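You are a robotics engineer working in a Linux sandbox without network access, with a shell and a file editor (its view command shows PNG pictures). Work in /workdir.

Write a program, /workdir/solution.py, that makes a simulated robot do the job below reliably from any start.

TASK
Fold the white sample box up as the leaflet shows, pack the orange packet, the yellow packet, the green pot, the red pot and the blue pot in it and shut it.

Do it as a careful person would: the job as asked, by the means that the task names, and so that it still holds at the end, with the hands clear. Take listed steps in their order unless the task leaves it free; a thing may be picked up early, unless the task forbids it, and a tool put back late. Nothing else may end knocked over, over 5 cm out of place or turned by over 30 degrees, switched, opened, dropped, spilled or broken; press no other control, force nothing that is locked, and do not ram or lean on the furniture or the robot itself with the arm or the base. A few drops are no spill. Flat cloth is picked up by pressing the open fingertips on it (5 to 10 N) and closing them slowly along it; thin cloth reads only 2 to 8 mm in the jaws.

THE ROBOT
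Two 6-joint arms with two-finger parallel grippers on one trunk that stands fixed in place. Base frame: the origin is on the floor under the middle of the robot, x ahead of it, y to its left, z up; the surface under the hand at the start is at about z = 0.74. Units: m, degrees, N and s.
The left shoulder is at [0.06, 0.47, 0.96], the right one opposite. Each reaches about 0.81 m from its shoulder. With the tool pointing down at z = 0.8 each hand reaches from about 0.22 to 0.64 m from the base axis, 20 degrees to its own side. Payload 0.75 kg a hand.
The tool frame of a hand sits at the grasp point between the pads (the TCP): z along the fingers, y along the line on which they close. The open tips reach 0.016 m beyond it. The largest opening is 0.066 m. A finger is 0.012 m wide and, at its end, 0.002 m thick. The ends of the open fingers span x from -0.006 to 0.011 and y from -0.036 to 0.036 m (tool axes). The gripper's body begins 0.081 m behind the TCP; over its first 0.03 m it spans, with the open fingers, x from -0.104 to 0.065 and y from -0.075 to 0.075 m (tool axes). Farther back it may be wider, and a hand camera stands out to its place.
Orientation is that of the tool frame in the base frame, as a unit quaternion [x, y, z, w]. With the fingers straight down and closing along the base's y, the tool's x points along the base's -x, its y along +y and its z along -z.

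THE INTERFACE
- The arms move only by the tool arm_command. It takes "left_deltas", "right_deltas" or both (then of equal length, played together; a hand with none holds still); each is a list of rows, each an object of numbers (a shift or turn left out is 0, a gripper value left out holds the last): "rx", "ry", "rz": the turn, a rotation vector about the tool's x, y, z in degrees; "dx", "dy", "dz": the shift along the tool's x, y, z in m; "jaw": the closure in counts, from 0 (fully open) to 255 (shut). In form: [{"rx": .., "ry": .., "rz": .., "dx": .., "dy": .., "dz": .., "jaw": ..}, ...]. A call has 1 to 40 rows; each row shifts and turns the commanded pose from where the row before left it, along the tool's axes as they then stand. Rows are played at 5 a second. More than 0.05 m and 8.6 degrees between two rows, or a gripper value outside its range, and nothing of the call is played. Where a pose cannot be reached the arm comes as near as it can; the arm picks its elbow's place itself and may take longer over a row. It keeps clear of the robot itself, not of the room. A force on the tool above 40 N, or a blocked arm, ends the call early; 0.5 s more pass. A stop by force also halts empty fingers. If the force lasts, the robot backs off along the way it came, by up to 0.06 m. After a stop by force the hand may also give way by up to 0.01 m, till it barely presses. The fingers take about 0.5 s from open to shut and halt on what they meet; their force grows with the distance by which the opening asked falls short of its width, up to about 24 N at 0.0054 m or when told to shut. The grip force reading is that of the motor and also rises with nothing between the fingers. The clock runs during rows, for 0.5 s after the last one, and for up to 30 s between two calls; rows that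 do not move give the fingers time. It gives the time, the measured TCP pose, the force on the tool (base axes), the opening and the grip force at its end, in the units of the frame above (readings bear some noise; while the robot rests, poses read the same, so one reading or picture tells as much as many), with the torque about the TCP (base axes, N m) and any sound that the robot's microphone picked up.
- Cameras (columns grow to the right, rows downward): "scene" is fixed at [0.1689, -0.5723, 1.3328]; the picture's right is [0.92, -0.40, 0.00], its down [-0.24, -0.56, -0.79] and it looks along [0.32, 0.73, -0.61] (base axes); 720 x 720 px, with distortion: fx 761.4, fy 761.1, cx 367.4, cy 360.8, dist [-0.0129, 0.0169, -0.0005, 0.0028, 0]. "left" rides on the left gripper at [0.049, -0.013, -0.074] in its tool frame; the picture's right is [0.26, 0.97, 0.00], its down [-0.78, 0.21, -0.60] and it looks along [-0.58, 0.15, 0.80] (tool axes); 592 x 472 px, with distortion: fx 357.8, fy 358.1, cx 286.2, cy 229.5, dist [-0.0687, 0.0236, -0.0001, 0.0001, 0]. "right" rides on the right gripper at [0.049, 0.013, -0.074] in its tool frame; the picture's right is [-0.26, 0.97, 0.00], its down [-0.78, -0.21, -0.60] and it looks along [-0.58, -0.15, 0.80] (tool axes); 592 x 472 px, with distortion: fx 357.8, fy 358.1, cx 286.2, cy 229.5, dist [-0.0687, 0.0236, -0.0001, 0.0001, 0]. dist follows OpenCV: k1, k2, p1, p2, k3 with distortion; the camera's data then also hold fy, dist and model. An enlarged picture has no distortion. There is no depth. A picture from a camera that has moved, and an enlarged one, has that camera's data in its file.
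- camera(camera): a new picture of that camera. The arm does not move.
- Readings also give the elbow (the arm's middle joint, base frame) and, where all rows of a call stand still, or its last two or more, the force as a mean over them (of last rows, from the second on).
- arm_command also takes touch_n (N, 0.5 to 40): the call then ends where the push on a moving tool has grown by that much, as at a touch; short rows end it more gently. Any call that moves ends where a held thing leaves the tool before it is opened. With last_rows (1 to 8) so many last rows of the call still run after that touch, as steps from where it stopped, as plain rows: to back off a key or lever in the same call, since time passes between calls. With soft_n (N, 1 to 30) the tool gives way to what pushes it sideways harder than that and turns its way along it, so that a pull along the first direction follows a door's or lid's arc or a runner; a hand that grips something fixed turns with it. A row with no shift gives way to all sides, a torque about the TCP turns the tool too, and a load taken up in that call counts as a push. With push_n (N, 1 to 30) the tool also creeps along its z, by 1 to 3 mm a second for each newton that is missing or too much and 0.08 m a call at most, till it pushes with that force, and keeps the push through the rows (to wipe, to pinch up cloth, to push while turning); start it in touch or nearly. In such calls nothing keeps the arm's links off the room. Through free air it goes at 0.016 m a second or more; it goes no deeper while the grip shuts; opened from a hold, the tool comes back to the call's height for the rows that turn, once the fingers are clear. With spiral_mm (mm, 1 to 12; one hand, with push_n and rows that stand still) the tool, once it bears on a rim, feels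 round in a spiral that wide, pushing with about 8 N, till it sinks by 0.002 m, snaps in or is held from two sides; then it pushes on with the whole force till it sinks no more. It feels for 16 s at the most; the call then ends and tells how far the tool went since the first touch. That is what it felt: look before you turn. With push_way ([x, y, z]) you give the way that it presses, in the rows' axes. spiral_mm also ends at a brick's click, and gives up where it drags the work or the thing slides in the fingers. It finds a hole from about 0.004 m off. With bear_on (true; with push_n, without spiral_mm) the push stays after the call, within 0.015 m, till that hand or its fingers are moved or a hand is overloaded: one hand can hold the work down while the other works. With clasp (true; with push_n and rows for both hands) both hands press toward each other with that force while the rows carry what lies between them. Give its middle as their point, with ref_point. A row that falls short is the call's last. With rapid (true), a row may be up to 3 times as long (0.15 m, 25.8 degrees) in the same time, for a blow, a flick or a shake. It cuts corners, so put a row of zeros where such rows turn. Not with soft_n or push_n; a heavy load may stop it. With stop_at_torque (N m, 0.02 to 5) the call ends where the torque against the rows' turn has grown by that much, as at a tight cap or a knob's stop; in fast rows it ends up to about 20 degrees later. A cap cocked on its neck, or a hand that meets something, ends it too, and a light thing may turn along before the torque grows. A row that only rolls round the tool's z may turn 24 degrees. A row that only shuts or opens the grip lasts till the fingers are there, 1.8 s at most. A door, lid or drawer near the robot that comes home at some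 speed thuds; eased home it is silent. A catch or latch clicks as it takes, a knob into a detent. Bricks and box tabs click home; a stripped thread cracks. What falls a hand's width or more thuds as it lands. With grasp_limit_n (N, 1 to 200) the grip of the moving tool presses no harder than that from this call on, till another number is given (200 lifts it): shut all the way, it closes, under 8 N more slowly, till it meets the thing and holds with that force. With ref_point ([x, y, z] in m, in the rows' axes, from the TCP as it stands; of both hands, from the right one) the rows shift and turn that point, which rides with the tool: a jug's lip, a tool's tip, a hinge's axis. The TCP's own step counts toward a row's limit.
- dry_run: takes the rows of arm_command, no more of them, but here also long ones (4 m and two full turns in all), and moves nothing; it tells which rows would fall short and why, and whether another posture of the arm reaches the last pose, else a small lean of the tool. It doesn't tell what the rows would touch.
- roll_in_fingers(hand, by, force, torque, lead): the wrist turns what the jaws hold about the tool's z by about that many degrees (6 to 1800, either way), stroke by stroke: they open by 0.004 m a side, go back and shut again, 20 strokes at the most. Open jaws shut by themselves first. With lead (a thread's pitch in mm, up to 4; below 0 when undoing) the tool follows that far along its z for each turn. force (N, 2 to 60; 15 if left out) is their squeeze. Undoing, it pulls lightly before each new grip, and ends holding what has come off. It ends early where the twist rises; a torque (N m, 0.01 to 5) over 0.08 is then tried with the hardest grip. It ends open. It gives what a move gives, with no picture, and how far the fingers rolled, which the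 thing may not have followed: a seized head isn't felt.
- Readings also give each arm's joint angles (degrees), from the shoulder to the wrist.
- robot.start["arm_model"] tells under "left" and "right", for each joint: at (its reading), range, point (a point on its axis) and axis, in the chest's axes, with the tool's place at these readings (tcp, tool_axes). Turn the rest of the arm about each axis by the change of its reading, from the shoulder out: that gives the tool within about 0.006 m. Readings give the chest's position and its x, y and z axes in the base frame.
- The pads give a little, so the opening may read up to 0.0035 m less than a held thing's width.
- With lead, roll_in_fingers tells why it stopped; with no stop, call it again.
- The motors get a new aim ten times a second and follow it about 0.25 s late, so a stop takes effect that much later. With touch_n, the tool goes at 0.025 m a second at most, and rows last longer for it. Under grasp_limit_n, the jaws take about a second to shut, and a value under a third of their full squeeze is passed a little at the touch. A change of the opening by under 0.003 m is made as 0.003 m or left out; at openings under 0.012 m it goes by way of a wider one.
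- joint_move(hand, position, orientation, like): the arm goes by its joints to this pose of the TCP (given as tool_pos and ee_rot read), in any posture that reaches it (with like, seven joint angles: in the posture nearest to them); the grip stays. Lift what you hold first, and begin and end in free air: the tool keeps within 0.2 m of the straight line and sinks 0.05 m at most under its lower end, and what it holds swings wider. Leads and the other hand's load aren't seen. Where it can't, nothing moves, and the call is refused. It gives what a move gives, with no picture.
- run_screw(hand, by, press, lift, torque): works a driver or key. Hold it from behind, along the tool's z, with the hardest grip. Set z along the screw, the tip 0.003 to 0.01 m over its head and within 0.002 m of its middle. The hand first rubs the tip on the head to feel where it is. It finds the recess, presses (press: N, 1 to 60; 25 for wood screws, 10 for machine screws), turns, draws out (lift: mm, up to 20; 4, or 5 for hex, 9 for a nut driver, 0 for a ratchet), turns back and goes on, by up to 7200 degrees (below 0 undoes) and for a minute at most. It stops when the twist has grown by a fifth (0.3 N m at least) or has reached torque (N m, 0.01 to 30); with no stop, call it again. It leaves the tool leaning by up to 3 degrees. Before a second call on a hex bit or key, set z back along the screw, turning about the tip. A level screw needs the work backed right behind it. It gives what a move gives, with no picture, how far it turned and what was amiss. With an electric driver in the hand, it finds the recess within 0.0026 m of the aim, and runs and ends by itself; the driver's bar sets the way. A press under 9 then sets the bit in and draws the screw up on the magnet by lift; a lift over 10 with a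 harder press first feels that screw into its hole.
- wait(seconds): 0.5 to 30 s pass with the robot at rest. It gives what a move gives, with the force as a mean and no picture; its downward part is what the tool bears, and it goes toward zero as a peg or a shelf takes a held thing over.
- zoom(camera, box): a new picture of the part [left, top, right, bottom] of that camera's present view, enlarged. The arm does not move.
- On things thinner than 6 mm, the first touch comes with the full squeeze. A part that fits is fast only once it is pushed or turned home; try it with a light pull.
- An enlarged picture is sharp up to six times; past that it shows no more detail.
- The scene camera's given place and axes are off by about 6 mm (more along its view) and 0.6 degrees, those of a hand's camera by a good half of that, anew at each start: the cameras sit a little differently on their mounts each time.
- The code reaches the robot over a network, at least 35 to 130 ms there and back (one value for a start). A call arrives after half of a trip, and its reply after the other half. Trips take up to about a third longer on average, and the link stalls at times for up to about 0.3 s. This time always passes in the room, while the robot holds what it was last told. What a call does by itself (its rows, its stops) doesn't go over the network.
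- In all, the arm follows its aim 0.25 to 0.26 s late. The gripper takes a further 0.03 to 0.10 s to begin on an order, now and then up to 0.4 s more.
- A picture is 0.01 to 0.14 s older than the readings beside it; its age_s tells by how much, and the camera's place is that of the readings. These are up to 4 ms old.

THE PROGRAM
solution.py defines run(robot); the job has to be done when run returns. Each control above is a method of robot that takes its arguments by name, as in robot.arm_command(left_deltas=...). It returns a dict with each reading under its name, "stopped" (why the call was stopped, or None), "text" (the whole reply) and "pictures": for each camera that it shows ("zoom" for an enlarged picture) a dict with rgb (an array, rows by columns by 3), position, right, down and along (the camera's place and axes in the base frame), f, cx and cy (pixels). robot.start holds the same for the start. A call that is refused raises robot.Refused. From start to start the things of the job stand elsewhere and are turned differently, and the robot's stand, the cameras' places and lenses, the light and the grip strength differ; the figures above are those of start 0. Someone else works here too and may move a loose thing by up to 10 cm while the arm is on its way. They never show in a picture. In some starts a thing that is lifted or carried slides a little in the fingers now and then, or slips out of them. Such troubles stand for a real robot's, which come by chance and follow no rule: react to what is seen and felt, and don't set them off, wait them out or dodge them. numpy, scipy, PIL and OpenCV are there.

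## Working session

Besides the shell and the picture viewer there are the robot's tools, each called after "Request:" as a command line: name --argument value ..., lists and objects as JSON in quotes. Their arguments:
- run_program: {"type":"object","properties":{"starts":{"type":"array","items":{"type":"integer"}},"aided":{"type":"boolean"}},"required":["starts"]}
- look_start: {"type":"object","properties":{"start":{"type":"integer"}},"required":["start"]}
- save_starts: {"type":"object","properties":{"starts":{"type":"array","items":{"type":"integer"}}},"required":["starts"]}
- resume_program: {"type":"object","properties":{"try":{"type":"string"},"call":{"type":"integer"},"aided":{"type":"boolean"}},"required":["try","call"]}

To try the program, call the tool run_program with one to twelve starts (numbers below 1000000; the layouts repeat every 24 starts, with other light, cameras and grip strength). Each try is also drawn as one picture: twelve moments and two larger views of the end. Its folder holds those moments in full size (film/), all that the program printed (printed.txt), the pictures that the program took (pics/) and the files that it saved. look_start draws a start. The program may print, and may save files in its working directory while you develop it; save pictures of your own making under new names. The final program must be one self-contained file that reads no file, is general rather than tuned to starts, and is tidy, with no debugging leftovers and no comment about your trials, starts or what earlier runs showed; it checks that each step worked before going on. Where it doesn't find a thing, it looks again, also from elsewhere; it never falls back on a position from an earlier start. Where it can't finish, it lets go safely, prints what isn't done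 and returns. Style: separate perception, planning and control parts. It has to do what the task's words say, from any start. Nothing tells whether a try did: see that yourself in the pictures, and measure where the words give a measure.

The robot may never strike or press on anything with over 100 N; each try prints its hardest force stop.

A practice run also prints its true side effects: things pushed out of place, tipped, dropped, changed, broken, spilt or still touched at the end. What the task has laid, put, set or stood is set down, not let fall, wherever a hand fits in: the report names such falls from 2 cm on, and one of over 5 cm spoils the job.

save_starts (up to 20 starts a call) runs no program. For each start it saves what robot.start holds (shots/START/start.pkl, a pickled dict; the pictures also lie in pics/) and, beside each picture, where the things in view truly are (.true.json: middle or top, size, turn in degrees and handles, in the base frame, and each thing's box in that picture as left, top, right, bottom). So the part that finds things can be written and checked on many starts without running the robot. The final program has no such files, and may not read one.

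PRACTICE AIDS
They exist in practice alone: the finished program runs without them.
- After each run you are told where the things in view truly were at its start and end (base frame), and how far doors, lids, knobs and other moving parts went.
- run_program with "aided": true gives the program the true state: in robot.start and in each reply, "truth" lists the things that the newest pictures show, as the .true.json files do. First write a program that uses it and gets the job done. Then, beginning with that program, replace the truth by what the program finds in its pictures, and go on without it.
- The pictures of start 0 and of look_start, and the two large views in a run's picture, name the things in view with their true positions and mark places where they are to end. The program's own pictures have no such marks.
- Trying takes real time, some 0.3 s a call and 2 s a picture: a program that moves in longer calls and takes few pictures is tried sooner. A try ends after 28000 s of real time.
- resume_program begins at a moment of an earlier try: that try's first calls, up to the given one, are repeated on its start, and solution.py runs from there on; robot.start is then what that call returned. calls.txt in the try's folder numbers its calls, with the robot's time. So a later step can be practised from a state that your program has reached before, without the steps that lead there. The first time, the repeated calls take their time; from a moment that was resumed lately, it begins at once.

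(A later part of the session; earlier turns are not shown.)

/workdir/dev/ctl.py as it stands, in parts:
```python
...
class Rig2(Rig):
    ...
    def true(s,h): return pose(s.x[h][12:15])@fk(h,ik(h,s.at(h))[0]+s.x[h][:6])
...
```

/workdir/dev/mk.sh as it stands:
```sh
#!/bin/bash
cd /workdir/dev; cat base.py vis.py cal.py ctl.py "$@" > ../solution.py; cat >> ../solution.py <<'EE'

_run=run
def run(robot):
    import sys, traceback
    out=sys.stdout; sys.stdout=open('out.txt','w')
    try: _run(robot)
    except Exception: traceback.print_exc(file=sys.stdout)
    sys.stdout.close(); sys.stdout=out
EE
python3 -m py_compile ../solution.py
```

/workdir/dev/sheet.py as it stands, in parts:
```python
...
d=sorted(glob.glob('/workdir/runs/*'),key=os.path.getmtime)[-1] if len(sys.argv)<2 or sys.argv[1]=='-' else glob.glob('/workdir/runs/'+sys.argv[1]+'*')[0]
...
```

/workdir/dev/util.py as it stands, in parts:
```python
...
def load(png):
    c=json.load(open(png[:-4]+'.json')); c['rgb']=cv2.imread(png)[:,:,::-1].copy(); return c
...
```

```bash
cd /workdir; ls; ls p x dev; cat p/mk.sh; cat p/10_geom.py p/20_box.py
```

```text
__pycache__
a.jpg
a.png
b.png
dev
m0.jpg
m1.jpg
m2.jpg
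m3.jpg
p
pics
runs
shots
solution.py
start0
x
dev:
base.py
cal.py
ctl.py
e1.py
e10.py
e11.py
e12.py
e13.py
e2.py
e3.py
e4.py
e5.py
e6.py
e7.py
e8.py
e9.py
fit16.pkl
mk.sh
mosaic.npy
sheet.py
t1.py
t2.py
t3.py
t4.py
t5.py
t6.py
t7.py
util.py
vis.py

p:
10_geom.py
20_box.py
40_plan.py
50_ctl.py
90_dev.py
mk.sh

x:
common.py
e1.py
e2.py
e3.py
e4.py
e5.py
lay.py
stiff.py
#!/bin/bash
cd /workdir/p; cat [1-8]*.py 90_dev.py "$@" > ../solution.py; cat >> ../solution.py <<'EE'

_run=run
def run(robot):
    import sys, traceback
    out=sys.stdout; sys.stdout=open('out.txt','w',buffering=1)
    try: _run(robot)
    except Exception: traceback.print_exc(file=sys.stdout,limit=-4)
    sys.stdout.close(); sys.stdout=out
EE
python3 -m py_compile ../solution.py
import itertools

import cv2
import numpy as np
from scipy.optimize import least_squares
from scipy.spatial.transform import Rotation

# =====================================================================================
# Geometry: lengths in mm, angles in degrees, poses as 4 x 4 matrices in the base frame
# =====================================================================================

HANDS = ("left", "right")
X, Y, Z = np.eye(3)
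TABLE = 740.0


def unit(v):
    v = np.asarray(v, float)
    return v / np.linalg.norm(v)


def sin(deg):
    return np.sin(np.radians(deg))


def cos(deg):
    return np.cos(np.radians(deg))


def bearing(v):
    return np.degrees(np.arctan2(v[1], v[0]))


def wrap(deg):
    return (deg + 180) % 360 - 180


def spin(vector):
    """Rotation matrix of a rotation vector."""
    return cv2.Rodrigues(np.radians(np.asarray(vector, float)))[0]


def spin_of(R):
    """Rotation vector of a rotation matrix."""
    return Rotation.from_matrix(R).as_rotvec(degrees=True)


def turn(axis, deg):
    return spin(unit(axis) * deg)


def pose(p=(0, 0, 0), R=None):
    T = np.eye(4)
    T[:3, 3] = p
    if R is not None:
        T[:3, :3] = R
    return T


def inv(T):
    return pose(-T[:3, :3].T @ T[:3, 3], T[:3, :3].T)


def apply(T, points):
    return np.asarray(points, float) @ T[:3, :3].T + T[:3, 3]


def about(point, axis, deg):
    R = turn(axis, deg)
    return pose(np.asarray(point) - R @ np.asarray(point), R)


def twist(six):
    return pose(six[:3], spin(six[3:6]))


def twist_of(T):
    return np.r_[T[:3, 3], spin_of(T[:3, :3])]


def blend(A, B, share):
    rotation = spin(share * spin_of(A[:3, :3].T @ B[:3, :3]))
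    return pose(A[:3, 3] * (1 - share) + B[:3, 3] * share, A[:3, :3] @ rotation)


def on_table(place):
    """Pose of a place (x, y, yaw) on the table top."""
    return pose([place[0], place[1], TABLE], turn(Z, place[2]))


def pointing_down(yaw=0.0, lean=0.0, toward=0.0):
    """Tool axes: fingers down and closing along y, turned by yaw, tips leaning to a bearing."""
    return turn([sin(toward), -cos(toward), 0], lean) @ turn(Z, yaw) @ np.diag([-1.0, 1.0, -1.0])


# ------------------------------------------------------------------------------ the arms

SHOULDER = {"left": np.array([60.0, 470.0, 960.0]), "right": np.array([60.0, -470.0, 960.0])}
UPPER_ARM = np.array([60.0, 0.0, 300.0])
FOREARM, WRIST_TO_TOOL = 300.0, 200.0
JOINT_RANGE = np.array([[-170, 170], [-100, 69], [4, 176], [-170, 170], [-100, 122], [-170, 170]], float)
LINK_TO_TOOL = np.array([[0, 0, 1.0], [0, 1, 0], [-1, 0, 0]])
OPEN = 66.0


def forward(hand, q):
    R = turn(Z, q[0]) @ turn(Y, q[1])
    p = SHOULDER[hand] + R @ UPPER_ARM
    R = R @ turn(Y, q[2] - 90)
    p = p + R[:, 0] * FOREARM
    R = R @ turn(X, q[3]) @ turn(Y, q[4]) @ turn(X, q[5])
    return pose(p + R[:, 0] * WRIST_TO_TOOL, R @ LINK_TO_TOOL)


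def wrist_offset(hand, T):
    return T[:3, 3] - WRIST_TO_TOOL * T[:3, 2] - SHOULDER[hand]


def inverse(hand, T):
    """Joint angles with the elbow up; the arm is stretched out for a pose beyond its reach."""
    w = wrist_offset(hand, T)
    upper, span = np.linalg.norm(UPPER_ARM), np.linalg.norm(w)
    at_shoulder = np.degrees(np.arccos(np.clip((upper**2 + span**2 - FOREARM**2) / (2 * upper * span), -1, 1)))
    at_wrist = np.degrees(np.arccos(np.clip((FOREARM**2 + span**2 - upper**2) / (2 * FOREARM * span), -1, 1)))
    rise = bearing([np.hypot(w[0], w[1]), w[2]])
    shoulder, pitch = bearing(UPPER_ARM[::2]) - rise - at_shoulder, at_wrist - rise
    M = (turn(Z, bearing(w)) @ turn(Y, pitch)).T @ T[:3, :3] @ LINK_TO_TOOL.T
    wrist = [bearing([-M[2, 0], M[1, 0]]), np.degrees(np.arccos(np.clip(M[0, 0], -1, 1))), bearing([M[0, 2], M[0, 1]])]
    return np.array([bearing(w), shoulder, pitch + 90 - shoulder, *wrist])


def jacobian(hand, q):
    """Tool shift (mm) for each radian of the six joints."""
    origin = forward(hand, q)[:3, 3]
    return np.column_stack([forward(hand, q + 1e-3 * e)[:3, 3] - origin for e in np.eye(6)]) / np.radians(1e-3)


def fingertip(side=0, width=0.0):
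    """Tool coordinates of the inner edge of a fingertip (side +1 or -1), or of the point between both."""
    return np.array([4.0, side * width / 2, 16.0])


def tool_at(point, R, offset=fingertip()):
    """The tool pose with axes R that has its point offset at the given point."""
    return pose(np.asarray(point, float) - R @ offset, R)

# ------------------------------------------------------------------------------- the box
# Box axes: u across (to the far side), v toward the front wall, origin under the floor's middle.

CARD = 3.0


class Panel:
    """A panel of the flat blank, hinged on its parent at a point; outward leads to its free edge."""

    def __init__(self, parent, hinge, outward, depth, outline, cut):
        self.parent, self.depth, self.cut = parent, depth, cut
        self.outward = np.array([*outward, 0.0])
        self.hinge = np.array([*hinge, CARD / 2])
        self.outline = np.array(outline, float)


def make_panels():
    """The blank. Each outline runs counter-clockwise; cut marks its sides that are free edges."""

    def both_halves(half, cut, across):
        outline = half + [(-u, v) for u, v in reversed(half)]
        return outline, cut + across[1] + cut[::-1] + across[0]

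    panels = {
        "floor": Panel(None, (0, 0), (0, 1), 0, *both_halves([(101.5, -81.5), (101.5, 81.5)], "-", "--")),
        "front wall": Panel("floor", (0, 81.5), (0, 1), 48.1, *both_halves([(103, 81.5), (102.8, 129.6)], "c", "--")),
        "wall top": Panel("front wall", (0, 129.6), (0, 1), 6.8, *both_halves([(99.3, 129.6), (99.1, 136.4)], "c", "--")),
        "inner wall": Panel("wall top", (0, 136.4), (0, 1), 47, *both_halves([(99.1, 136.4), (96.3, 183.4)], "c", "-c")),
        "back wall": Panel("floor", (0, -81.5), (0, -1), 48, *both_halves([(101.9, -129.5), (101.9, -81.5)], "c", "--")),
        "lid": Panel("back wall", (0, -129.5), (0, -1), 153, *both_halves([(97.2, -282.5), (97.2, -129.5)], "-", "--")),
        "flap": Panel("lid", (0, -282.5), (0, -1), 40.1, *both_halves([(80.9, -322.6), (92.9, -282.5)], "c", "c-")),
    }
    wing = [(97.2, -276.9), (137.4, -260.8), (137.4, -180.1), (129.2, -163.7), (121.1, -151.4), (113.1, -142.7),
            (105.2, -137.6), (97.2, -135.8)]
    front_ear = [(105, 78.2), (148.1, 78.2), (148.2, 118.6), (138, 139), (105, 139)]
    back_ear = [(105, -134), (138, -134), (148.2, -113.6), (148.1, -78.2), (105, -78.2)]
    for name, m in (("far", 1), ("near", -1)):
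        for part, parent, hinge, outward, depth, outline, cut in (
            ("side", "floor", (101.5, 0), (1, 0), 48.5, [(101.5, -80), (150, -80), (150, 80), (101.5, 80)], "-c--"),
            ("front ear", name + " side", (126.5, 78.2), (0, 1), 60.8, front_ear, "-cccc"),
            ("back ear", name + " side", (126.5, -78.2), (0, -1), 55.8, back_ear, "ccc-c"),
            ("wing", "lid", (97.2, -220), (1, 0), 40.2, wing, "ccccccc-"),
        ):
            if m < 0:
                outline, cut = [(-u, v) for u, v in reversed(outline)], cut[-2::-1] + cut[-1]
            panels[f"{name} {part}"] = Panel(parent, (m * hinge[0], hinge[1]), (m * outward[0], outward[1]), depth, outline, cut)
    return panels


PANELS = make_panels()


class Box:
    """Where the box stands (x, y, yaw) and how far each crease is folded."""

    def __init__(self, place, angles=None):
        self.place = np.array(place, float)
        self.angles = {name: 0.0 for name in PANELS if name != "floor"} | (angles or {})

    def changed(self, angles=None, place=None):
        return Box(self.place if place is None else place, self.angles | (angles or {}))

    def frame(self, name="floor"):
        """Takes flat-blank coordinates on that panel to the base frame."""
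        panel = PANELS[name]
        if panel.parent is None:
            return on_table(self.place)
        return self.frame(panel.parent) @ about(panel.hinge, np.cross(panel.outward, Z), self.angles[name])

    def crease(self, name):
        """Frame on the underside of a panel's crease, fixed to its parent: x outward, y along, z up."""
        panel = PANELS[name]
        axes = np.column_stack([panel.outward, np.cross(Z, panel.outward), Z])
        return self.frame(panel.parent) @ pose(panel.hinge * [1, 1, 0], axes)
```

```bash
cd /workdir; cat p/40_plan.py p/50_ctl.py p/90_dev.py
```

```text
# =====================================================================================
# Planning
# =====================================================================================

PARK = {"left": pose([330, 400, 1030], pointing_down(-10)), "right": pose([330, -380, 1030], pointing_down(10))}
OWN_SIDE = {"left": 1, "right": -1}
OTHER = {"left": "right", "right": "left"}


def strain(hand, T):
    """How far a pose lies beyond what the arm takes with ease; 0 or less is good."""
    q = inverse(hand, T)
    return max(np.linalg.norm(wrist_offset(hand, T)) - 580, 3 * np.max(JOINT_RANGE[:, 0] + 4 - q), 3 * np.max(q - JOINT_RANGE[:, 1] + 4))


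class Straddle:
    """Tool poses with the fingers on both sides of a crease, in that crease's axes."""

    def __init__(self, hand, crease, along, lean):
        self.crease, self.along = crease, along
        self.outer = 1 if crease[0, 0] * OWN_SIDE[hand] + 0.5 * crease[1, 0] > 0 else -1
        self.lean = lean

    def axes(self, roll):
        return turn(Y, -roll) @ turn(X, self.lean) @ pointing_down(-90 * self.outer)

    def at(self, finger, out, up, roll, width):
        """finger: +1 places the outer fingertip, -1 the inner one, 0 the point between them."""
        corner = 5 * abs(sin(self.lean)) * np.array([-sin(roll), 0, cos(roll)])
        return self.crease @ tool_at(np.array([out, self.along, up]) + corner, self.axes(roll), fingertip(finger * self.outer, width))

    def holding(self, radius, roll):
        return self.at(0, -radius * sin(roll), CARD / 2 + radius * cos(roll), roll, 0)
# =====================================================================================
# Control
# =====================================================================================

JOINT_FRICTION = np.array([0.08, 0.62, 0.42, 0.12, 0.15, 0.10])  # lag of each joint, degrees
JOINT_SAG = np.array([0.0, -0.45, -0.2, 0.1, 0.1, -0.1])
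JOINT_STIFFNESS = np.array([62, 250, 180, 45, 70, 15]) * 1000.0  # N mm / rad
ROW_TIME, ROWS_PER_CALL = 0.2, 40


class Setback(Exception):
    """A step did not go as planned."""


class To:
    """A waypoint of one hand: pose, finger opening and push (a number pushes down); what is left out stays."""

    def __init__(self, pose=None, width=None, push=None, rows=1):
        self.pose, self.width, self.rows = pose, width, rows
        self.push = -push * Z if np.isscalar(push) else push


def pause(seconds):
    return To(rows=max(1, round(seconds / ROW_TIME)))


class Arm:
    """One arm's errors of reading and of following, and the rows that make up for them."""

    def __init__(self, hand, reply):
        self.hand = hand
        self.errors = np.zeros(15)  # joint offsets, camera mount twist, base shift
        self.trim, self.nudge, self.drag = JOINT_SAG.copy(), np.zeros(6), np.zeros(6)
        self.push = np.zeros(3)
        self.read(reply)
        self.width = self.opening
        self.goal, self.goal_joints, self.sent = self.pose, self.joints, self.reading

    def read(self, reply):
        rotation = Rotation.from_quat(reply[self.hand + "_ee_rot"]).as_matrix()
        self.reading = pose(1000 * np.array(reply[self.hand + "_tool_pos"]), rotation)
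        self.joints = inverse(self.hand, self.reading)
        self.opening = 1000 * reply[self.hand + "_grip_width"]
        self.grip = reply[self.hand + "_grasp_force"]
        self.force = np.array(reply[self.hand + "_contact_force"])

    @property
    def pose(self):
        return true_pose(self.hand, self.joints, self.errors)

    def order(self, goal):
        """The pose to command, so that the tool truly comes to the goal and pushes as asked."""
        q = inverse(self.hand, pose(-self.errors[12:]) @ goal) - self.errors[:6]
        step = wrap(q - self.goal_joints)
        self.nudge *= np.exp(-np.abs(step[:3]).max() / 3)
        self.drag = np.clip(self.drag + step / 0.12, -1, 1)
        self.goal, self.goal_joints = goal, q
        bend = np.degrees(self.push @ jacobian(self.hand, q) / JOINT_STIFFNESS) if self.push.any() else 0
        return forward(self.hand, q + self.trim + self.nudge + JOINT_FRICTION * self.drag + bend)

    def row(self, goal, width, push, moved):
        row = {}
        if moved:
            self.push = push
            target = self.order(goal)
            step = twist_of(inv(self.sent) @ target)
            step *= min(1.0, 49 / (np.linalg.norm(step[:3]) + 1e-9), 8.5 / (np.linalg.norm(step[3:]) + 1e-9))
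            self.sent = self.sent @ twist(step)
            row = dict(zip(("dx", "dy", "dz", "rx", "ry", "rz"), map(float, step / [1000, 1000, 1000, 1, 1, 1])))
        if width is not None:
            self.width = width
            row["jaw"] = int(round(np.clip(255 * (1 - width / OPEN), 0, 255)))
        return row or {"dx": 0.0}

    def correct(self):
        """Takes the remaining position error into the next orders."""
        error = np.zeros(6)
        reach = jacobian(self.hand, self.goal_joints)[:, :3]
        error[:3] = np.degrees(np.linalg.solve(reach.T @ reach + 400 * np.eye(3), reach.T @ self.miss()))
        error = np.clip(error, -1.5, 1.5)
        self.trim += 0.4 * error
        self.nudge = 0.4 * error + 0.6 * self.nudge
        self.drag = np.clip(self.drag + error / 0.25, -1, 1)

    def miss(self):
        return self.goal[:3, 3] - self.pose[:3, 3]

    def restart(self):
        """After a call that ended early, the robot goes on from where the tool stands."""
        self.push, self.goal_joints = np.zeros(3), self.joints
        self.sent = self.order(self.pose)


def true_pose(hand, joints, errors):
    return pose(errors[12:]) @ forward(hand, joints + errors[:6])


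class Body:
    """Plays waypoints on both arms and takes pictures."""

    def __init__(self, robot):
        self.robot = robot
        self.arms = {hand: Arm(hand, robot.start) for hand in HANDS}
        self.reply, self.calls = robot.start, 0

    def __getitem__(self, hand):
        return self.arms[hand]

    def call(self, name, **arguments):
        self.reply = getattr(self.robot, name)(**arguments)
        self.calls += 1
        for arm in self.arms.values():
            if arm.hand + "_tool_pos" in self.reply:
                arm.read(self.reply)
        return self.reply

    def move(self, speed=150.0, swing=35.0, grip=None, **ways):
        """Each hand follows its list of waypoints; the n-th ones of both are reached together."""
        ways = {hand: [w if isinstance(w, To) else To(w) for w in way] for hand, way in ways.items()}
        rows = {hand: [] for hand in ways}
        for points in itertools.zip_longest(*ways.values(), fillvalue=To()):
            count = max(self.rows_for(self[hand], to, speed, swing) for hand, to in zip(ways, points))
            for hand, to in zip(ways, points):
                rows[hand] += self.rows_to(self[hand], to, count)
        options = {} if grip is None else {"grasp_limit_n": grip}
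        for first in range(0, len(next(iter(rows.values()))), ROWS_PER_CALL):
            part = {hand + "_deltas": r[first:first + ROWS_PER_CALL] for hand, r in rows.items()}
            reply = self.call("arm_command", **part, **options)
            debug_reply(self)
            if reply["stopped"] or "out of reach" in reply["text"]:
                for hand in ways:
                    self[hand].restart()
                raise Setback(reply["stopped"] or "a pose was out of reach")

    @staticmethod
    def rows_for(arm, to, speed, swing):
        if to.pose is None:
            return to.rows
        step = twist_of(inv(arm.goal) @ to.pose)
        seconds = max(np.linalg.norm(step[:3]) / speed, np.linalg.norm(step[3:]) / swing)
        return max(to.rows, int(np.ceil(seconds / ROW_TIME - 1e-6)))

    @staticmethod
    def rows_to(arm, to, count):
        start, width, push = arm.goal, arm.width, arm.push
        moved = to.pose is not None or to.push is not None
        rows = []
        for share in np.arange(1, count + 1) / count:
            rows.append(arm.row(start if to.pose is None else blend(start, to.pose, share),
                                None if to.width is None else width + share * (to.width - width),
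                                push if to.push is None else push + share * (to.push - push), moved))
        return rows

    def settle(self, hand, tolerance=1.5, tries=4):
        """Works a hand that hangs free onto its goal against sag and friction."""
        arm = self[hand]
        for _ in range(tries):
            if np.linalg.norm(arm.miss()) < tolerance:
                break
            arm.correct()
            self.move(**{hand: [arm.goal, To()]})

    def wait(self, seconds):
        self.call("wait", seconds=seconds)

import pickle, json, os, sys, time
np.set_printoptions(suppress=True,linewidth=200,precision=2)
TN={'left side':'far side','right side':'near side','left front ear':'far front ear','right front ear':'near front ear','left back ear':'far back ear','right back ear':'near back ear','lid flap':'flap','left lid wing':'far wing','right lid wing':'near wing'}
SHORT={'far side':'SF','near side':'SN','far front ear':'EFF','near front ear':'ENF','far back ear':'EFB','near back ear':'ENB','front wall':'FW','wall top':'WT','inner wall':'IW','back wall':'BW','lid':'LID','flap':'FL','far wing':'WF','near wing':'WN'}
LOG=open('joints.txt','w',buffering=1)
def debug_reply(b):
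    for h in HANDS:
        a=b[h]
        if not b.reply['stopped']: LOG.write(' '.join('%.4f'%v for v in np.r_[OWN_SIDE[h],a.joints,inverse(h,a.sent),a.force,b.reply[h+'_wrist_torque']])+'\n')
    extra=[l for l in b.reply['text'].split('\n') if not l.startswith(('t:','left_','right_','chest')) and 'joints allow' not in l]
    if extra: print('   TEXT',b.calls,[e[:260] for e in extra])
def true_parts(reply):
    return {TN.get(t['name'][17:],t['name'][17:]) or 'floor':t for t in reply.get('truth') or [] if t['name'].startswith('white sample box') and 'inside' not in t['name']}
def true_box(reply,prior):
    P=true_parts(reply); box=prior.changed({k:t['now'] for k,t in P.items() if 'now' in t})
    if 'floor' not in P: return box
    f=P['floor']; p0=np.array([f['centre'][0]*1000,f['centre'][1]*1000,wrap(f['yaw']-180)])
    PV={'lid':(0,-129.5),'flap':(0,-282.5),'front wall':(0,81.5),'back wall':(0,-81.5),'wall top':(0,129.6),'inner wall':(0,136.4),'far side':(101.5,0),'near side':(-101.5,0)}
    def res(p):
        b=box.changed(place=p); out=[p-p0]
        for k,uv in PV.items():
            if k in P: out.append(apply(b.frame(k),[*uv,1.5])[:2]-np.array(P[k]['pivot'][:2])*1000)
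        return np.concatenate(out)
    return box.changed(place=least_squares(res,p0).x)
def angles_text(reply):
    P=true_parts(reply); f=P.get('floor')
    return ' '.join('%s=%.0f'%(SHORT[k],t['now']) for k,t in P.items() if 'now' in t and abs(t['now'])>1.2)+(' @%.0f,%.0f,%.0f,%.0f'%(f['centre'][0]*1000,f['centre'][1]*1000,f['centre'][2]*1000-740,wrap(f['yaw']-180))+(' tilt%d'%f['tilt'] if f['tilt'] else '') if f else '')
def say(b,tag,h,F=None,side=0):
    a=b[h]; F=np.eye(4) if F is None else F; R=F[:3,:3].T
    print('%-10s'%tag,h[0],'tip',apply(inv(F)@a.pose,fingertip(side,a.opening)).round(1),'miss',(R@a.miss()).round(0),'F',(R@a.force).round(0),'w%.1f g%.0f'%(a.opening,a.grip),angles_text(b.reply))
def save_state(obj,name,calls):
    pickle.dump(obj,open(name+'.pkl','wb')); print('saved',name,'call',calls)

def old_calibration(b):
    st=pickle.load(open('/workdir/runs/006_start6/cal.pkl','rb'))
    for h in HANDS:
        x=st['x'][h]; a=b[h]; a.errors=np.r_[x[:6],x[6:9]*1000,np.degrees(x[9:12]),x[12:15]*1000]
        a.goal,a.goal_joints=a.pose,a.joints
    b.calls=31
def dump(b,box,name='end'):
    pickle.dump(dict(arms={h:b[h].__dict__ for h in HANDS},calls=b.calls,place=box.place,angles=box.angles,extra=getattr(b,'extra',None)),open(name+'.pkl','wb')); print('SAVED',name,'call',b.calls)
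def undump(robot,run,name='end'):
    import glob
    st=pickle.load(open(glob.glob('/workdir/runs/%s*/%s.pkl'%(run,name))[0],'rb')); b=Body(robot)
    for h in HANDS: b[h].__dict__.update(st['arms'][h])
    b.calls=st['calls']; b.extra=st.get('extra'); return b,Box(st['place'],st['angles'])
NS=[0]
def snap(b,name,cam,box=None,at=(0,0,20),half=170,keep=True):
    if cam=='scene':
        if not hasattr(b,'sc'): b.sc=b.call('camera',camera='scene')['pictures']['scene']
        sc=b.sc; d=apply(box.frame(),at)-1000*np.array(sc['position']); z=d@sc['along']; u=sc['f']*(d@sc['right'])/z+sc['cx']; v=sc['f']*(d@sc['down'])/z+sc['cy']; r=half*sc['f']/z
        p=b.call('zoom',camera='scene',box=[int(k) for k in np.clip([u-r,v-r,u+r,v+r],0,720)])['pictures']['zoom']
    else: p=b.call('camera',camera=cam)['pictures'][cam]
    NS[0]+=1; cv2.imwrite('s%03d_%s_%s.jpg'%(NS[0],name,cam),p['rgb'][:,:,::-1])
    if keep and cam!='scene':
        pickle.dump(dict(shot=p,hand=cam,reading=b[cam].reading,errors=b[cam].errors,truth=b.reply.get('truth'),box=None if box is None else (box.place,box.angles)),open('v%03d_%s.pkl'%(NS[0],name),'wb'))
```

```bash
cd /workdir; cat x/common.py; echo ------; cat x/e5.py; echo -----; cat dev/sheet.py
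```

```text
def relook(b,box,hand,name='l'):
    snap(b,name,hand,box); return true_box(b.reply,box)
def above(b,box,hand,at,name='l',z=170):
    R=pointing_down(-90*OWN_SIDE[hand],10,-90*OWN_SIDE[hand]); p=apply(box.frame(),[*at,z])+[0,OWN_SIDE[hand]*110,0]
    b.move(**{hand:[pose(p,R),To()]},speed=220,swing=42); return relook(b,box,hand,name)
def fold_pass(b,hand,box,name,along,lean,goal=None,hold=10,top=54):
    a=b[hand]; d=PANELS[name].depth; th=box.angles[name]; S=Straddle(hand,box.crease(name),along,lean); C=S.crease
    mv=lambda *way,**k: b.move(**{hand:list(way)},**k)
    tell=lambda t,f=-1: say(b,t,hand,C,f*S.outer)
    where=lambda f: apply(inv(C)@a.pose,fingertip(f*S.outer,a.opening))
    brace=lambda s,n=19: C[:3,:3]@[-s,0,-n]
    def hover(inner,r0,w):
        mv(To(S.at(-1,inner,75,r0,w),w),speed=220,swing=42,grip=200); mv(S.at(-1,inner,12,r0,w),To()); b.settle(hand)
    def let_go(inner,r):
        k=a.width=a.opening; inner=where(-1)[0]
        mv(To(S.at(-1,inner,3,r-2,k+4),k+4,push=12),To(S.at(-1,inner,5,r-10,OPEN),OPEN,push=0,rows=3),S.at(-1,inner,70,5,OPEN)); tell('away')
    print(name,'%.0f'%th)
    if th<7:
        w=min(OPEN,d+22); gap=7; inner=d+gap-w
        def levels():
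            A,B=where(1),where(-1); return A[2],B[2]-3,np.degrees(np.arctan2(A[2]-B[2],A[0]-B[0]))
        hover(inner,1,w)
        mv(S.at(-1,inner,3,1,w),To(push=brace(6),rows=3),To(),speed=25); _,eB,rB=levels(); tell('B')
        mv(S.at(-1,inner,3,-2.6,w),To(S.at(1,inner+w,0,-6,w),rows=2),To(),swing=10); eA,_,rA=levels(); tell('A')
        r0=np.degrees(np.arctan2(eA-eB-3,w))-(rB-1)+0.1
        print('  eB %.2f rB %.2f eA %.2f rA %.2f r0 %.2f'%(eB,rB,eA,rA,r0))
        mv(To(S.at(-1,inner,3,r0,w),rows=2),To(),swing=10); print('  ',np.round(levels(),2))
        mv(To(S.at(-1,inner,3,r0,w-gap),w-gap-7,rows=4),pause(.4),grip=12); tell('pinch'); print('  ',np.round(levels(),2))
        k=a.opening
        mv(To(S.at(-1,inner,3,2,k),k-8,rows=2),*[S.at(-1,inner,3,r,k) for r in (6,10,14)],swing=20); tell('roll14')
        k=a.opening
        mv(*[S.at(-1,inner,3,r,k) for r in (19,24)],swing=20,grip=9); tell('roll24')
        b.wait(3); let_go(inner,24)
    elif th<32:
        reach=d*cos(th); w=min(OPEN,reach+24); inner=reach+5-w; r0=-1
        hover(inner,r0,w)
        mv(S.at(-1,inner,3,r0,w),To(push=brace(3),rows=3),To(S.at(-1,inner,3,r0,w-6),w-14,rows=4),To(),speed=25,grip=9); tell('pinch')
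        for rolls,g in (((5,10,15,20),9),((26,32),7),((39,46),5)):
            k=a.opening
            mv(*[To(S.at(-1,inner,3,r,k),max(k-10,8)) for r in rolls],swing=20,grip=g); tell('roll%d'%rolls[-1])
        b.wait(4); let_go(inner,46)
    else:
        inner=-9; w=min(OPEN,max(30,d*cos(th)+18))
        hover(inner,0,w)
        mv(S.at(-1,inner,3,0,w),To(push=brace(3),rows=3),To(S.at(-1,inner,3,5,14),14,rows=int(w/5)),To(),speed=25,grip=12); tell('close')
        if a.opening>19: let_go(inner,10); return
        h=where(-1)[0]+8
        mv(To(S.at(0,h,7,5,14),14,push=0,rows=4),S.at(0,h,23,0,0),To(width=0),pause(.6),speed=40,grip=20); tell('face',0)
        if a.opening<1: raise Setback('missed')
        h=where(0)[0]; S.crease=C@pose([h,0,0])
        mv(*[S.holding(22,r) for r in np.linspace(0,top,7)],swing=25); tell('over',0)
        b.wait(hold); tell('held',0)
        mv(*[S.holding(22,r) for r in np.linspace(top,-5,7)])
        if goal is not None:
            S.crease=goal.crease(name); mv(S.holding(22,-5),To(),speed=60,swing=12); b.settle(hand); C=S.crease; tell('moved',0)
        mv(To(width=30,rows=2),S.holding(80,-5),grip=200); tell('away',0)
def fold_flat(b,hand,box,name,along,lean,goal=None,**k):
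    for n in range(4):
        if box.angles[name]>72: break
        fold_pass(b,hand,box,name,along,lean,goal,**k)
        c=apply(inv(box.frame())@box.crease(name),[-40,0,0]); box=above(b,box,hand,c[:2])
    if box.angles[name]<72: raise Setback(name)
    return box
def give(hand,q):
    J=jacobian(hand,q); return J/JOINT_STIFFNESS@J.T
def pin(b,hand,box,at,lean=20,force=20,width=OPEN,yaw=None):
    R=pointing_down(box.place[2]+(90*OWN_SIDE[hand] if yaw is None else yaw),lean,box.place[2]-90*OWN_SIDE[hand]); P=lambda z:tool_at(apply(box.frame(),[*at,z]),R)
    print('pin strain',round(strain(hand,P(3))),inverse(hand,P(3)).round())
    b.move(**{hand:[To(P(120),width)]},speed=220,swing=42,grip=200); b.move(**{hand:[P(14),To()]}); b.settle(hand)
    b.move(**{hand:[P(4.5),To(push=force,rows=3)]},speed=30); say(b,'pin',hand,box.frame())
def unpin(b,hand):
    b.move(**{hand:[To(push=0,rows=2),pose([0,0,90])@b[hand].goal]})
def ear(b,hand,box,name,lean=8,r=46,z=13,top=138,hold=10,w=18,flip=1):
    a=b[hand]; mv=lambda *way,**k: b.move(**{hand:list(way)},**k)
    side=PANELS[name].parent; m=np.sign(PANELS[name].hinge[0]); e=PANELS[name].outward[1]; F=box.frame()
    radial=lambda th: np.array([-m*sin(th),e*cos(th),0]); normal=lambda th: np.array([-m*cos(th),-e*sin(th),0])
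    def P(th,z=z,w=w,c=1.5):
        follow=min(th,120); R=F[:3,:3]@pointing_down(bearing(-flip*radial(follow)),lean,-90*OWN_SIDE[hand])
        s=-np.sign(R[:,1]@F[:3,:3]@normal(follow))
        return tool_at(apply(F,np.array([m*103,e*78.2,z+14*sin(th)*0.17])+r*radial(th)-c*normal(th)),R,fingertip(s,w))
    print(name,'strain',[round(strain(hand,P(t))) for t in (0,90,top)],[inverse(hand,P(t))[5].round() for t in (0,90,top)])
    th0=max(0,box.angles[name])
    mv(To(P(th0,85,36,18),36),speed=220,swing=42,grip=200); mv(P(th0,55,36,18),To()); b.settle(hand); mv(P(th0,z,36,16),To(P(th0,c=6),w),To(),speed=80); say(b,'start',hand,F)
    mv(*[P(t) for t in np.arange(th0+10,top,14)],P(top),To(),speed=50); say(b,'top',hand,F)
    b.wait(hold)
    mv(*[P(t) for t in np.linspace(top,85,4)],To(P(85,z,30,14),30),P(85,85,30,14),speed=90); say(b,'away',hand,F)
def two(box,hand,B,A,u=0,sign=1):
    """tool pose and width with the inner fingertip at B and the outer one at A: (out, up) from the front crease"""
    d=np.subtract(A,B); S=Straddle(hand,box.crease('front wall'),-u,0); S.outer=sign
    w=np.hypot(*d); return To(S.at(-1,B[0],B[1],bearing(d),w),w)
------
def run(robot):
    b,box=undump(robot,'031')
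    unpin(b,'right'); b.move(right=[PARK['right']],speed=220,swing=42)
    pin(b,'left',box,(0,110),yaw=90)
    ear(b,'right',box,'far back ear',lean=15,top=134,hold=8); box=above(b,box,'right',(0,-100))
    ear(b,'right',box,'near back ear',top=134,hold=8); box=above(b,box,'right',(0,-100))
    unpin(b,'left'); b.move(right=[PARK['right']],speed=220,swing=42); box=above(b,box,'left',(0,100)); dump(b,box,'ears')
    global PANELS
    PANELS['wall top'].depth=53.8
    fold_pass(b,'left',box,'wall top',0,0); box=above(b,box,'left',(0,100)); print(angles_text(b.reply)); dump(b,box)
-----
import sys,glob,cv2,numpy as np,os
d=sorted(glob.glob('/workdir/runs/*'),key=os.path.getmtime)[-1] if len(sys.argv)<2 or sys.argv[1]=='-' else glob.glob('/workdir/runs/'+sys.argv[1]+'*')[0]
pat=sys.argv[2] if len(sys.argv)>2 else ''; S=int(sys.argv[3]) if len(sys.argv)>3 else 400
import re
fs=[f for f in sorted(glob.glob(d+'/s[0-9]*.jpg')) if re.search(pat,os.path.basename(f))]
ims=[]
for f in fs:
    im=cv2.imread(f); k=S/max(im.shape[:2]); im=cv2.resize(im,None,fx=k,fy=k,interpolation=cv2.INTER_AREA); o=np.zeros((S,S,3),np.uint8); o[:im.shape[0],:im.shape[1]]=im[:S,:S]
    cv2.putText(o,os.path.basename(f)[1:-4],(3,14),0,0.45,(0,0,255),1); ims.append(o)
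n=min(len(ims),1600//S)
if ims:
    ims+=[ims[0]*0]*(-len(ims)%n); cv2.imwrite('/workdir/a.jpg',np.vstack([np.hstack(ims[i:i+n]) for i in range(0,len(ims),n)]))
print(d,len(fs))
if len(sys.argv)<=2 or len(sys.argv)>4: print(open(d+'/out.txt').read())
```

```bash
cd /workdir; python3 dev/sheet.py 032 '' 530 1 | tail -40; ls runs; cat runs/032_start6/calls.txt | tail -5; python3 -c "
import json;d=json.load(open('shots/6/pics/000_scene.true.json'))
for t in (d if isinstance(d,list) else d.get('things',d)): print(json.dumps(t)[:420])"
```

```text
/workdir/runs/032_start6 4
pin strain -98 [-33.  32. 110. -34.  31. -94.]
pin        l tip [ -1.  110.5   4.8] miss [ 1. -0. -0.] F [ 2. -2. 26.] w63.9 g0 ENF=87 EFF=84 SN=76 SF=75 EFB=-1 @390,69,2,0
far back ear strain [-22, -13, 20] [np.float64(-55.0), np.float64(42.0), np.float64(75.0)]
start      r tip [ 104.9 -125.4   17.1] miss [-5.  1. -4.] F [2. 2. 1.] w17.7 g0 EFB=3 ENF=87 WF=1 EFF=84 SF=76 @390,69,1,0
top        r tip [ 71.3 -40.7  14.4] miss [2. 1. 2.] F [-7. -7.  1.] w18.0 g0 EFB=123 SF=72 ENF=87 EFF=84 SN=76 WF=1 @390,69,2,0
away       r tip [ 56.2 -84.5  83.7] miss [1. 3. 7.] F [ 1.  0. -3.] w29.7 g0 EFB=72 ENF=87 EFF=84 SF=72 SN=76 @390,69,2,0
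near back ear strain [-85, -57, -47] [np.float64(-35.0), np.float64(-124.0), np.float64(-150.0)]
start      r tip [ -99.9 -124.1   11.3] miss [ 0. -0.  2.] F [-0. -2.  3.] w17.7 g0 ENF=87 EFF=84 SN=76 @390,69,2,0
top        r tip [-68.4 -42.7  13.9] miss [-5.  3.  2.] F [-2. -6.  1.] w17.7 g1 ENB=128 SN=76 ENF=87 EFF=84 SF=72 @390,69,2,0
away       r tip [-57.8 -81.6  84.8] miss [1. 0. 5.] F [ 1.  1. -2.] w29.7 g0 ENB=76 ENF=87 EFF=84 SN=76 SF=72 @390,69,2,0
SAVED ears call 195
wall top 0
B          l tip [-2.5  2.2  2.6] miss [-2. -2. -0.] F [ 9. -0. 27.] w64.5 g0 ENF=87 EFF=84 SN=76 SF=72 ENB=76 EFB=72 @390,69,2,0
A          l tip [-5.9  5.1  5.8] miss [ 1. -4.  0.] F [ 3. -6. 13.] w66.0 g0 ENF=87 EFF=84 SN=76 SF=72 ENB=76 EFB=72 @389,66,2,0
  eB -0.41 rB 1.89 eA 0.22 rA -4.88 r0 -2.85
   [-0.04 -0.06 -2.59]
pinch      l tip [-6.3  3.9  2.8] miss [ 2. -3. -0.] F [11.  5. 25.] w57.6 g9 ENF=87 EFF=84 SN=76 SF=72 ENB=76 EFB=72 @389,66,2,0
   [ 0.72 -0.17 -2.1 ]
roll14     l tip [-6.7  4.1  3.2] miss [ 2. -4. -0.] F [12.  6. 26.] w56.7 g10 IW=10 WT=10 ENF=87 EFF=84 SN=76 SF=72 ENB=76 EFB=72 @389,66,2,0
roll24     l tip [-7.4  3.4  3.3] miss [ 3. -3.  0.] F [12.  6. 25.] w55.8 g8 IW=15 WT=16 ENF=87 EFF=84 SN=76 SF=72 ENB=76 EFB=72 @390,65,2,0
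away       l tip [-9.8 -0.2 67.7] miss [3. 0. 2.] F [-3. -5. -2.] w66.0 g0 IW=2 WT=2 EFF=84 ENF=87 SN=76 SF=72 ENB=76 EFB=72 @390,64,2,0
IW=2 WT=2 ENF=87 EFF=84 SN=76 SF=72 @390,64,2,0
SAVED end call 211

003_start8
004_start0
005_start16
006_start6
007_start6
008_start6
009_start6
010_start6
011_start6
012_start6
013_start6
014_start6
015_start6
016_start6
017_start6
018_start6
019_start6
020_start6
021_start6
022_start6
023_start6
024_start6
025_start6
026_start6
027_start6
028_start6
029_start6
030_start6
031_start6
032_start6
207 406.5 s arm_command
208 410.1 s wait
209 412.0 s arm_command
210 415.0 s arm_command
211 415.1 s camera
{"name": "white sample box", "centre": [0.389, 0.011, 0.741], "size": [0.203, 0.163, 0.003], "yaw": -177.0, "tilt": 0, "foot_top_z": [0.74, 0.743], "box": [251, 333, 445, 473]}
{"name": "orange packet", "centre": [0.598, -0.048, 0.75], "size": [0.055, 0.036, 0.021], "yaw": -99.0, "tilt": 0, "foot_top_z": [0.74, 0.761], "box": [490, 359, 533, 404]}
{"name": "white sample box inside", "top": [0.389, 0.01, 0.743], "size": [0.176, 0.126], "yaw": -177.0}
{"name": "yellow packet", "centre": [0.607, -0.196, 0.75], "size": [0.055, 0.036, 0.021], "yaw": -97.0, "tilt": 0, "foot_top_z": [0.74, 0.761], "box": [553, 441, 604, 493]}
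{"name": "green pot", "centre": [0.554, 0.194, 0.75], "size": [0.048, 0.048, 0.021], "yaw": -89.0, "tilt": 0, "foot_top_z": [0.74, 0.761], "box": [391, 260, 424, 290]}
{"name": "red pot", "centre": [0.6, 0.108, 0.75], "size": [0.048, 0.048, 0.021], "yaw": -102.0, "tilt": 0, "foot_top_z": [0.74, 0.761], "box": [444, 288, 478, 320]}
{"name": "blue pot", "centre": [0.596, 0.031, 0.75], "size": [0.048, 0.048, 0.021], "yaw": -80.0, "tilt": 0, "foot_top_z": [0.74, 0.761], "box": [465, 323, 500, 358]}
{"name": "white sample box wall top", "centre": [0.382, 0.144, 0.741], "moves": "turns", "axis": [1.0, 0.06, 0.0], "pivot": [0.382, 0.141, 0.741], "now": -0.0, "shut_open": [90.0, 0.0], "box": [242, 309, 373, 353]}
{"name": "white sample box inner wall", "centre": [0.38, 0.171, 0.741], "handles": [[0.379, 0.187, 0.741]], "moves": "turns", "axis": [1.0, 0.06, 0.0], "pivot": [0.382, 0.148, 0.741], "now": 0.0, "shut_open": [90.0, 0.0], "box": [233, 293, 372, 351]}
{"name": "white sample box front wall", "centre": [0.383, 0.117, 0.741], "moves": "turns", "axis": [1.0, 0.06, 0.0], "pivot": [0.385, 0.093, 0.741], "now": -0.0, "shut_open": [90.0, 0.0], "box": [240, 311, 389, 378]}
{"name": "white sample box right front ear", "centre": [0.258, 0.112, 0.741], "handles": [[0.261, 0.135, 0.741]], "moves": "turns", "axis": [1.0, 0.06, 0.0], "pivot": [0.259, 0.082, 0.741], "now": -0.0, "shut_open": [90.0, 0.0], "box": [229, 350, 251, 383]}
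{"name": "white sample box back wall", "centre": [0.395, -0.094, 0.741], "moves": "turns", "axis": [-1.0, -0.06, 0.0], "pivot": [0.394, -0.07, 0.741], "now": -0.0, "shut_open": [90.0, 0.0], "box": [295, 416, 464, 504]}
{"name": "white sample box right back ear", "centre": [0.27, -0.101, 0.741], "handles": [[0.275, -0.121, 0.741]], "moves": "turns", "axis": [-1.0, -0.06, 0.0], "pivot": [0.268, -0.074, 0.741], "now": 0.0, "shut_open": [90.0, 0.0], "box": [258, 470, 309, 518]}
{"name": "white sample box lid", "centre": [0.401, -0.195, 0.741], "moves": "turns", "axis": [-1.0, -0.06, 0.0], "pivot": [0.396, -0.118, 0.741], "now": 0.0, "shut_open": [90.0, 0.0], "box": [314, 445, 528, 619]}
{"name": "white sample box right lid wing", "centre": [0.286, -0.204, 0.741], "handles": [[0.273, -0.216, 0.741]], "moves": "turns", "axis": [-0.06, 1.0, 0.0], "pivot": [0.304, -0.2, 0.741], "now": 0.0, "shut_open": [90.0, 0.0], "box": [297, 506, 365, 616]}
{"name": "white sample box right side", "centre": [0.264, 0.004, 0.741], "moves": "turns", "axis": [-0.06, 1.0, 0.0], "pivot": [0.288, 0.006, 0.741], "now": 0.0, "shut_open": [90.0, 0.0], "box": [233, 380, 295, 484]}
```

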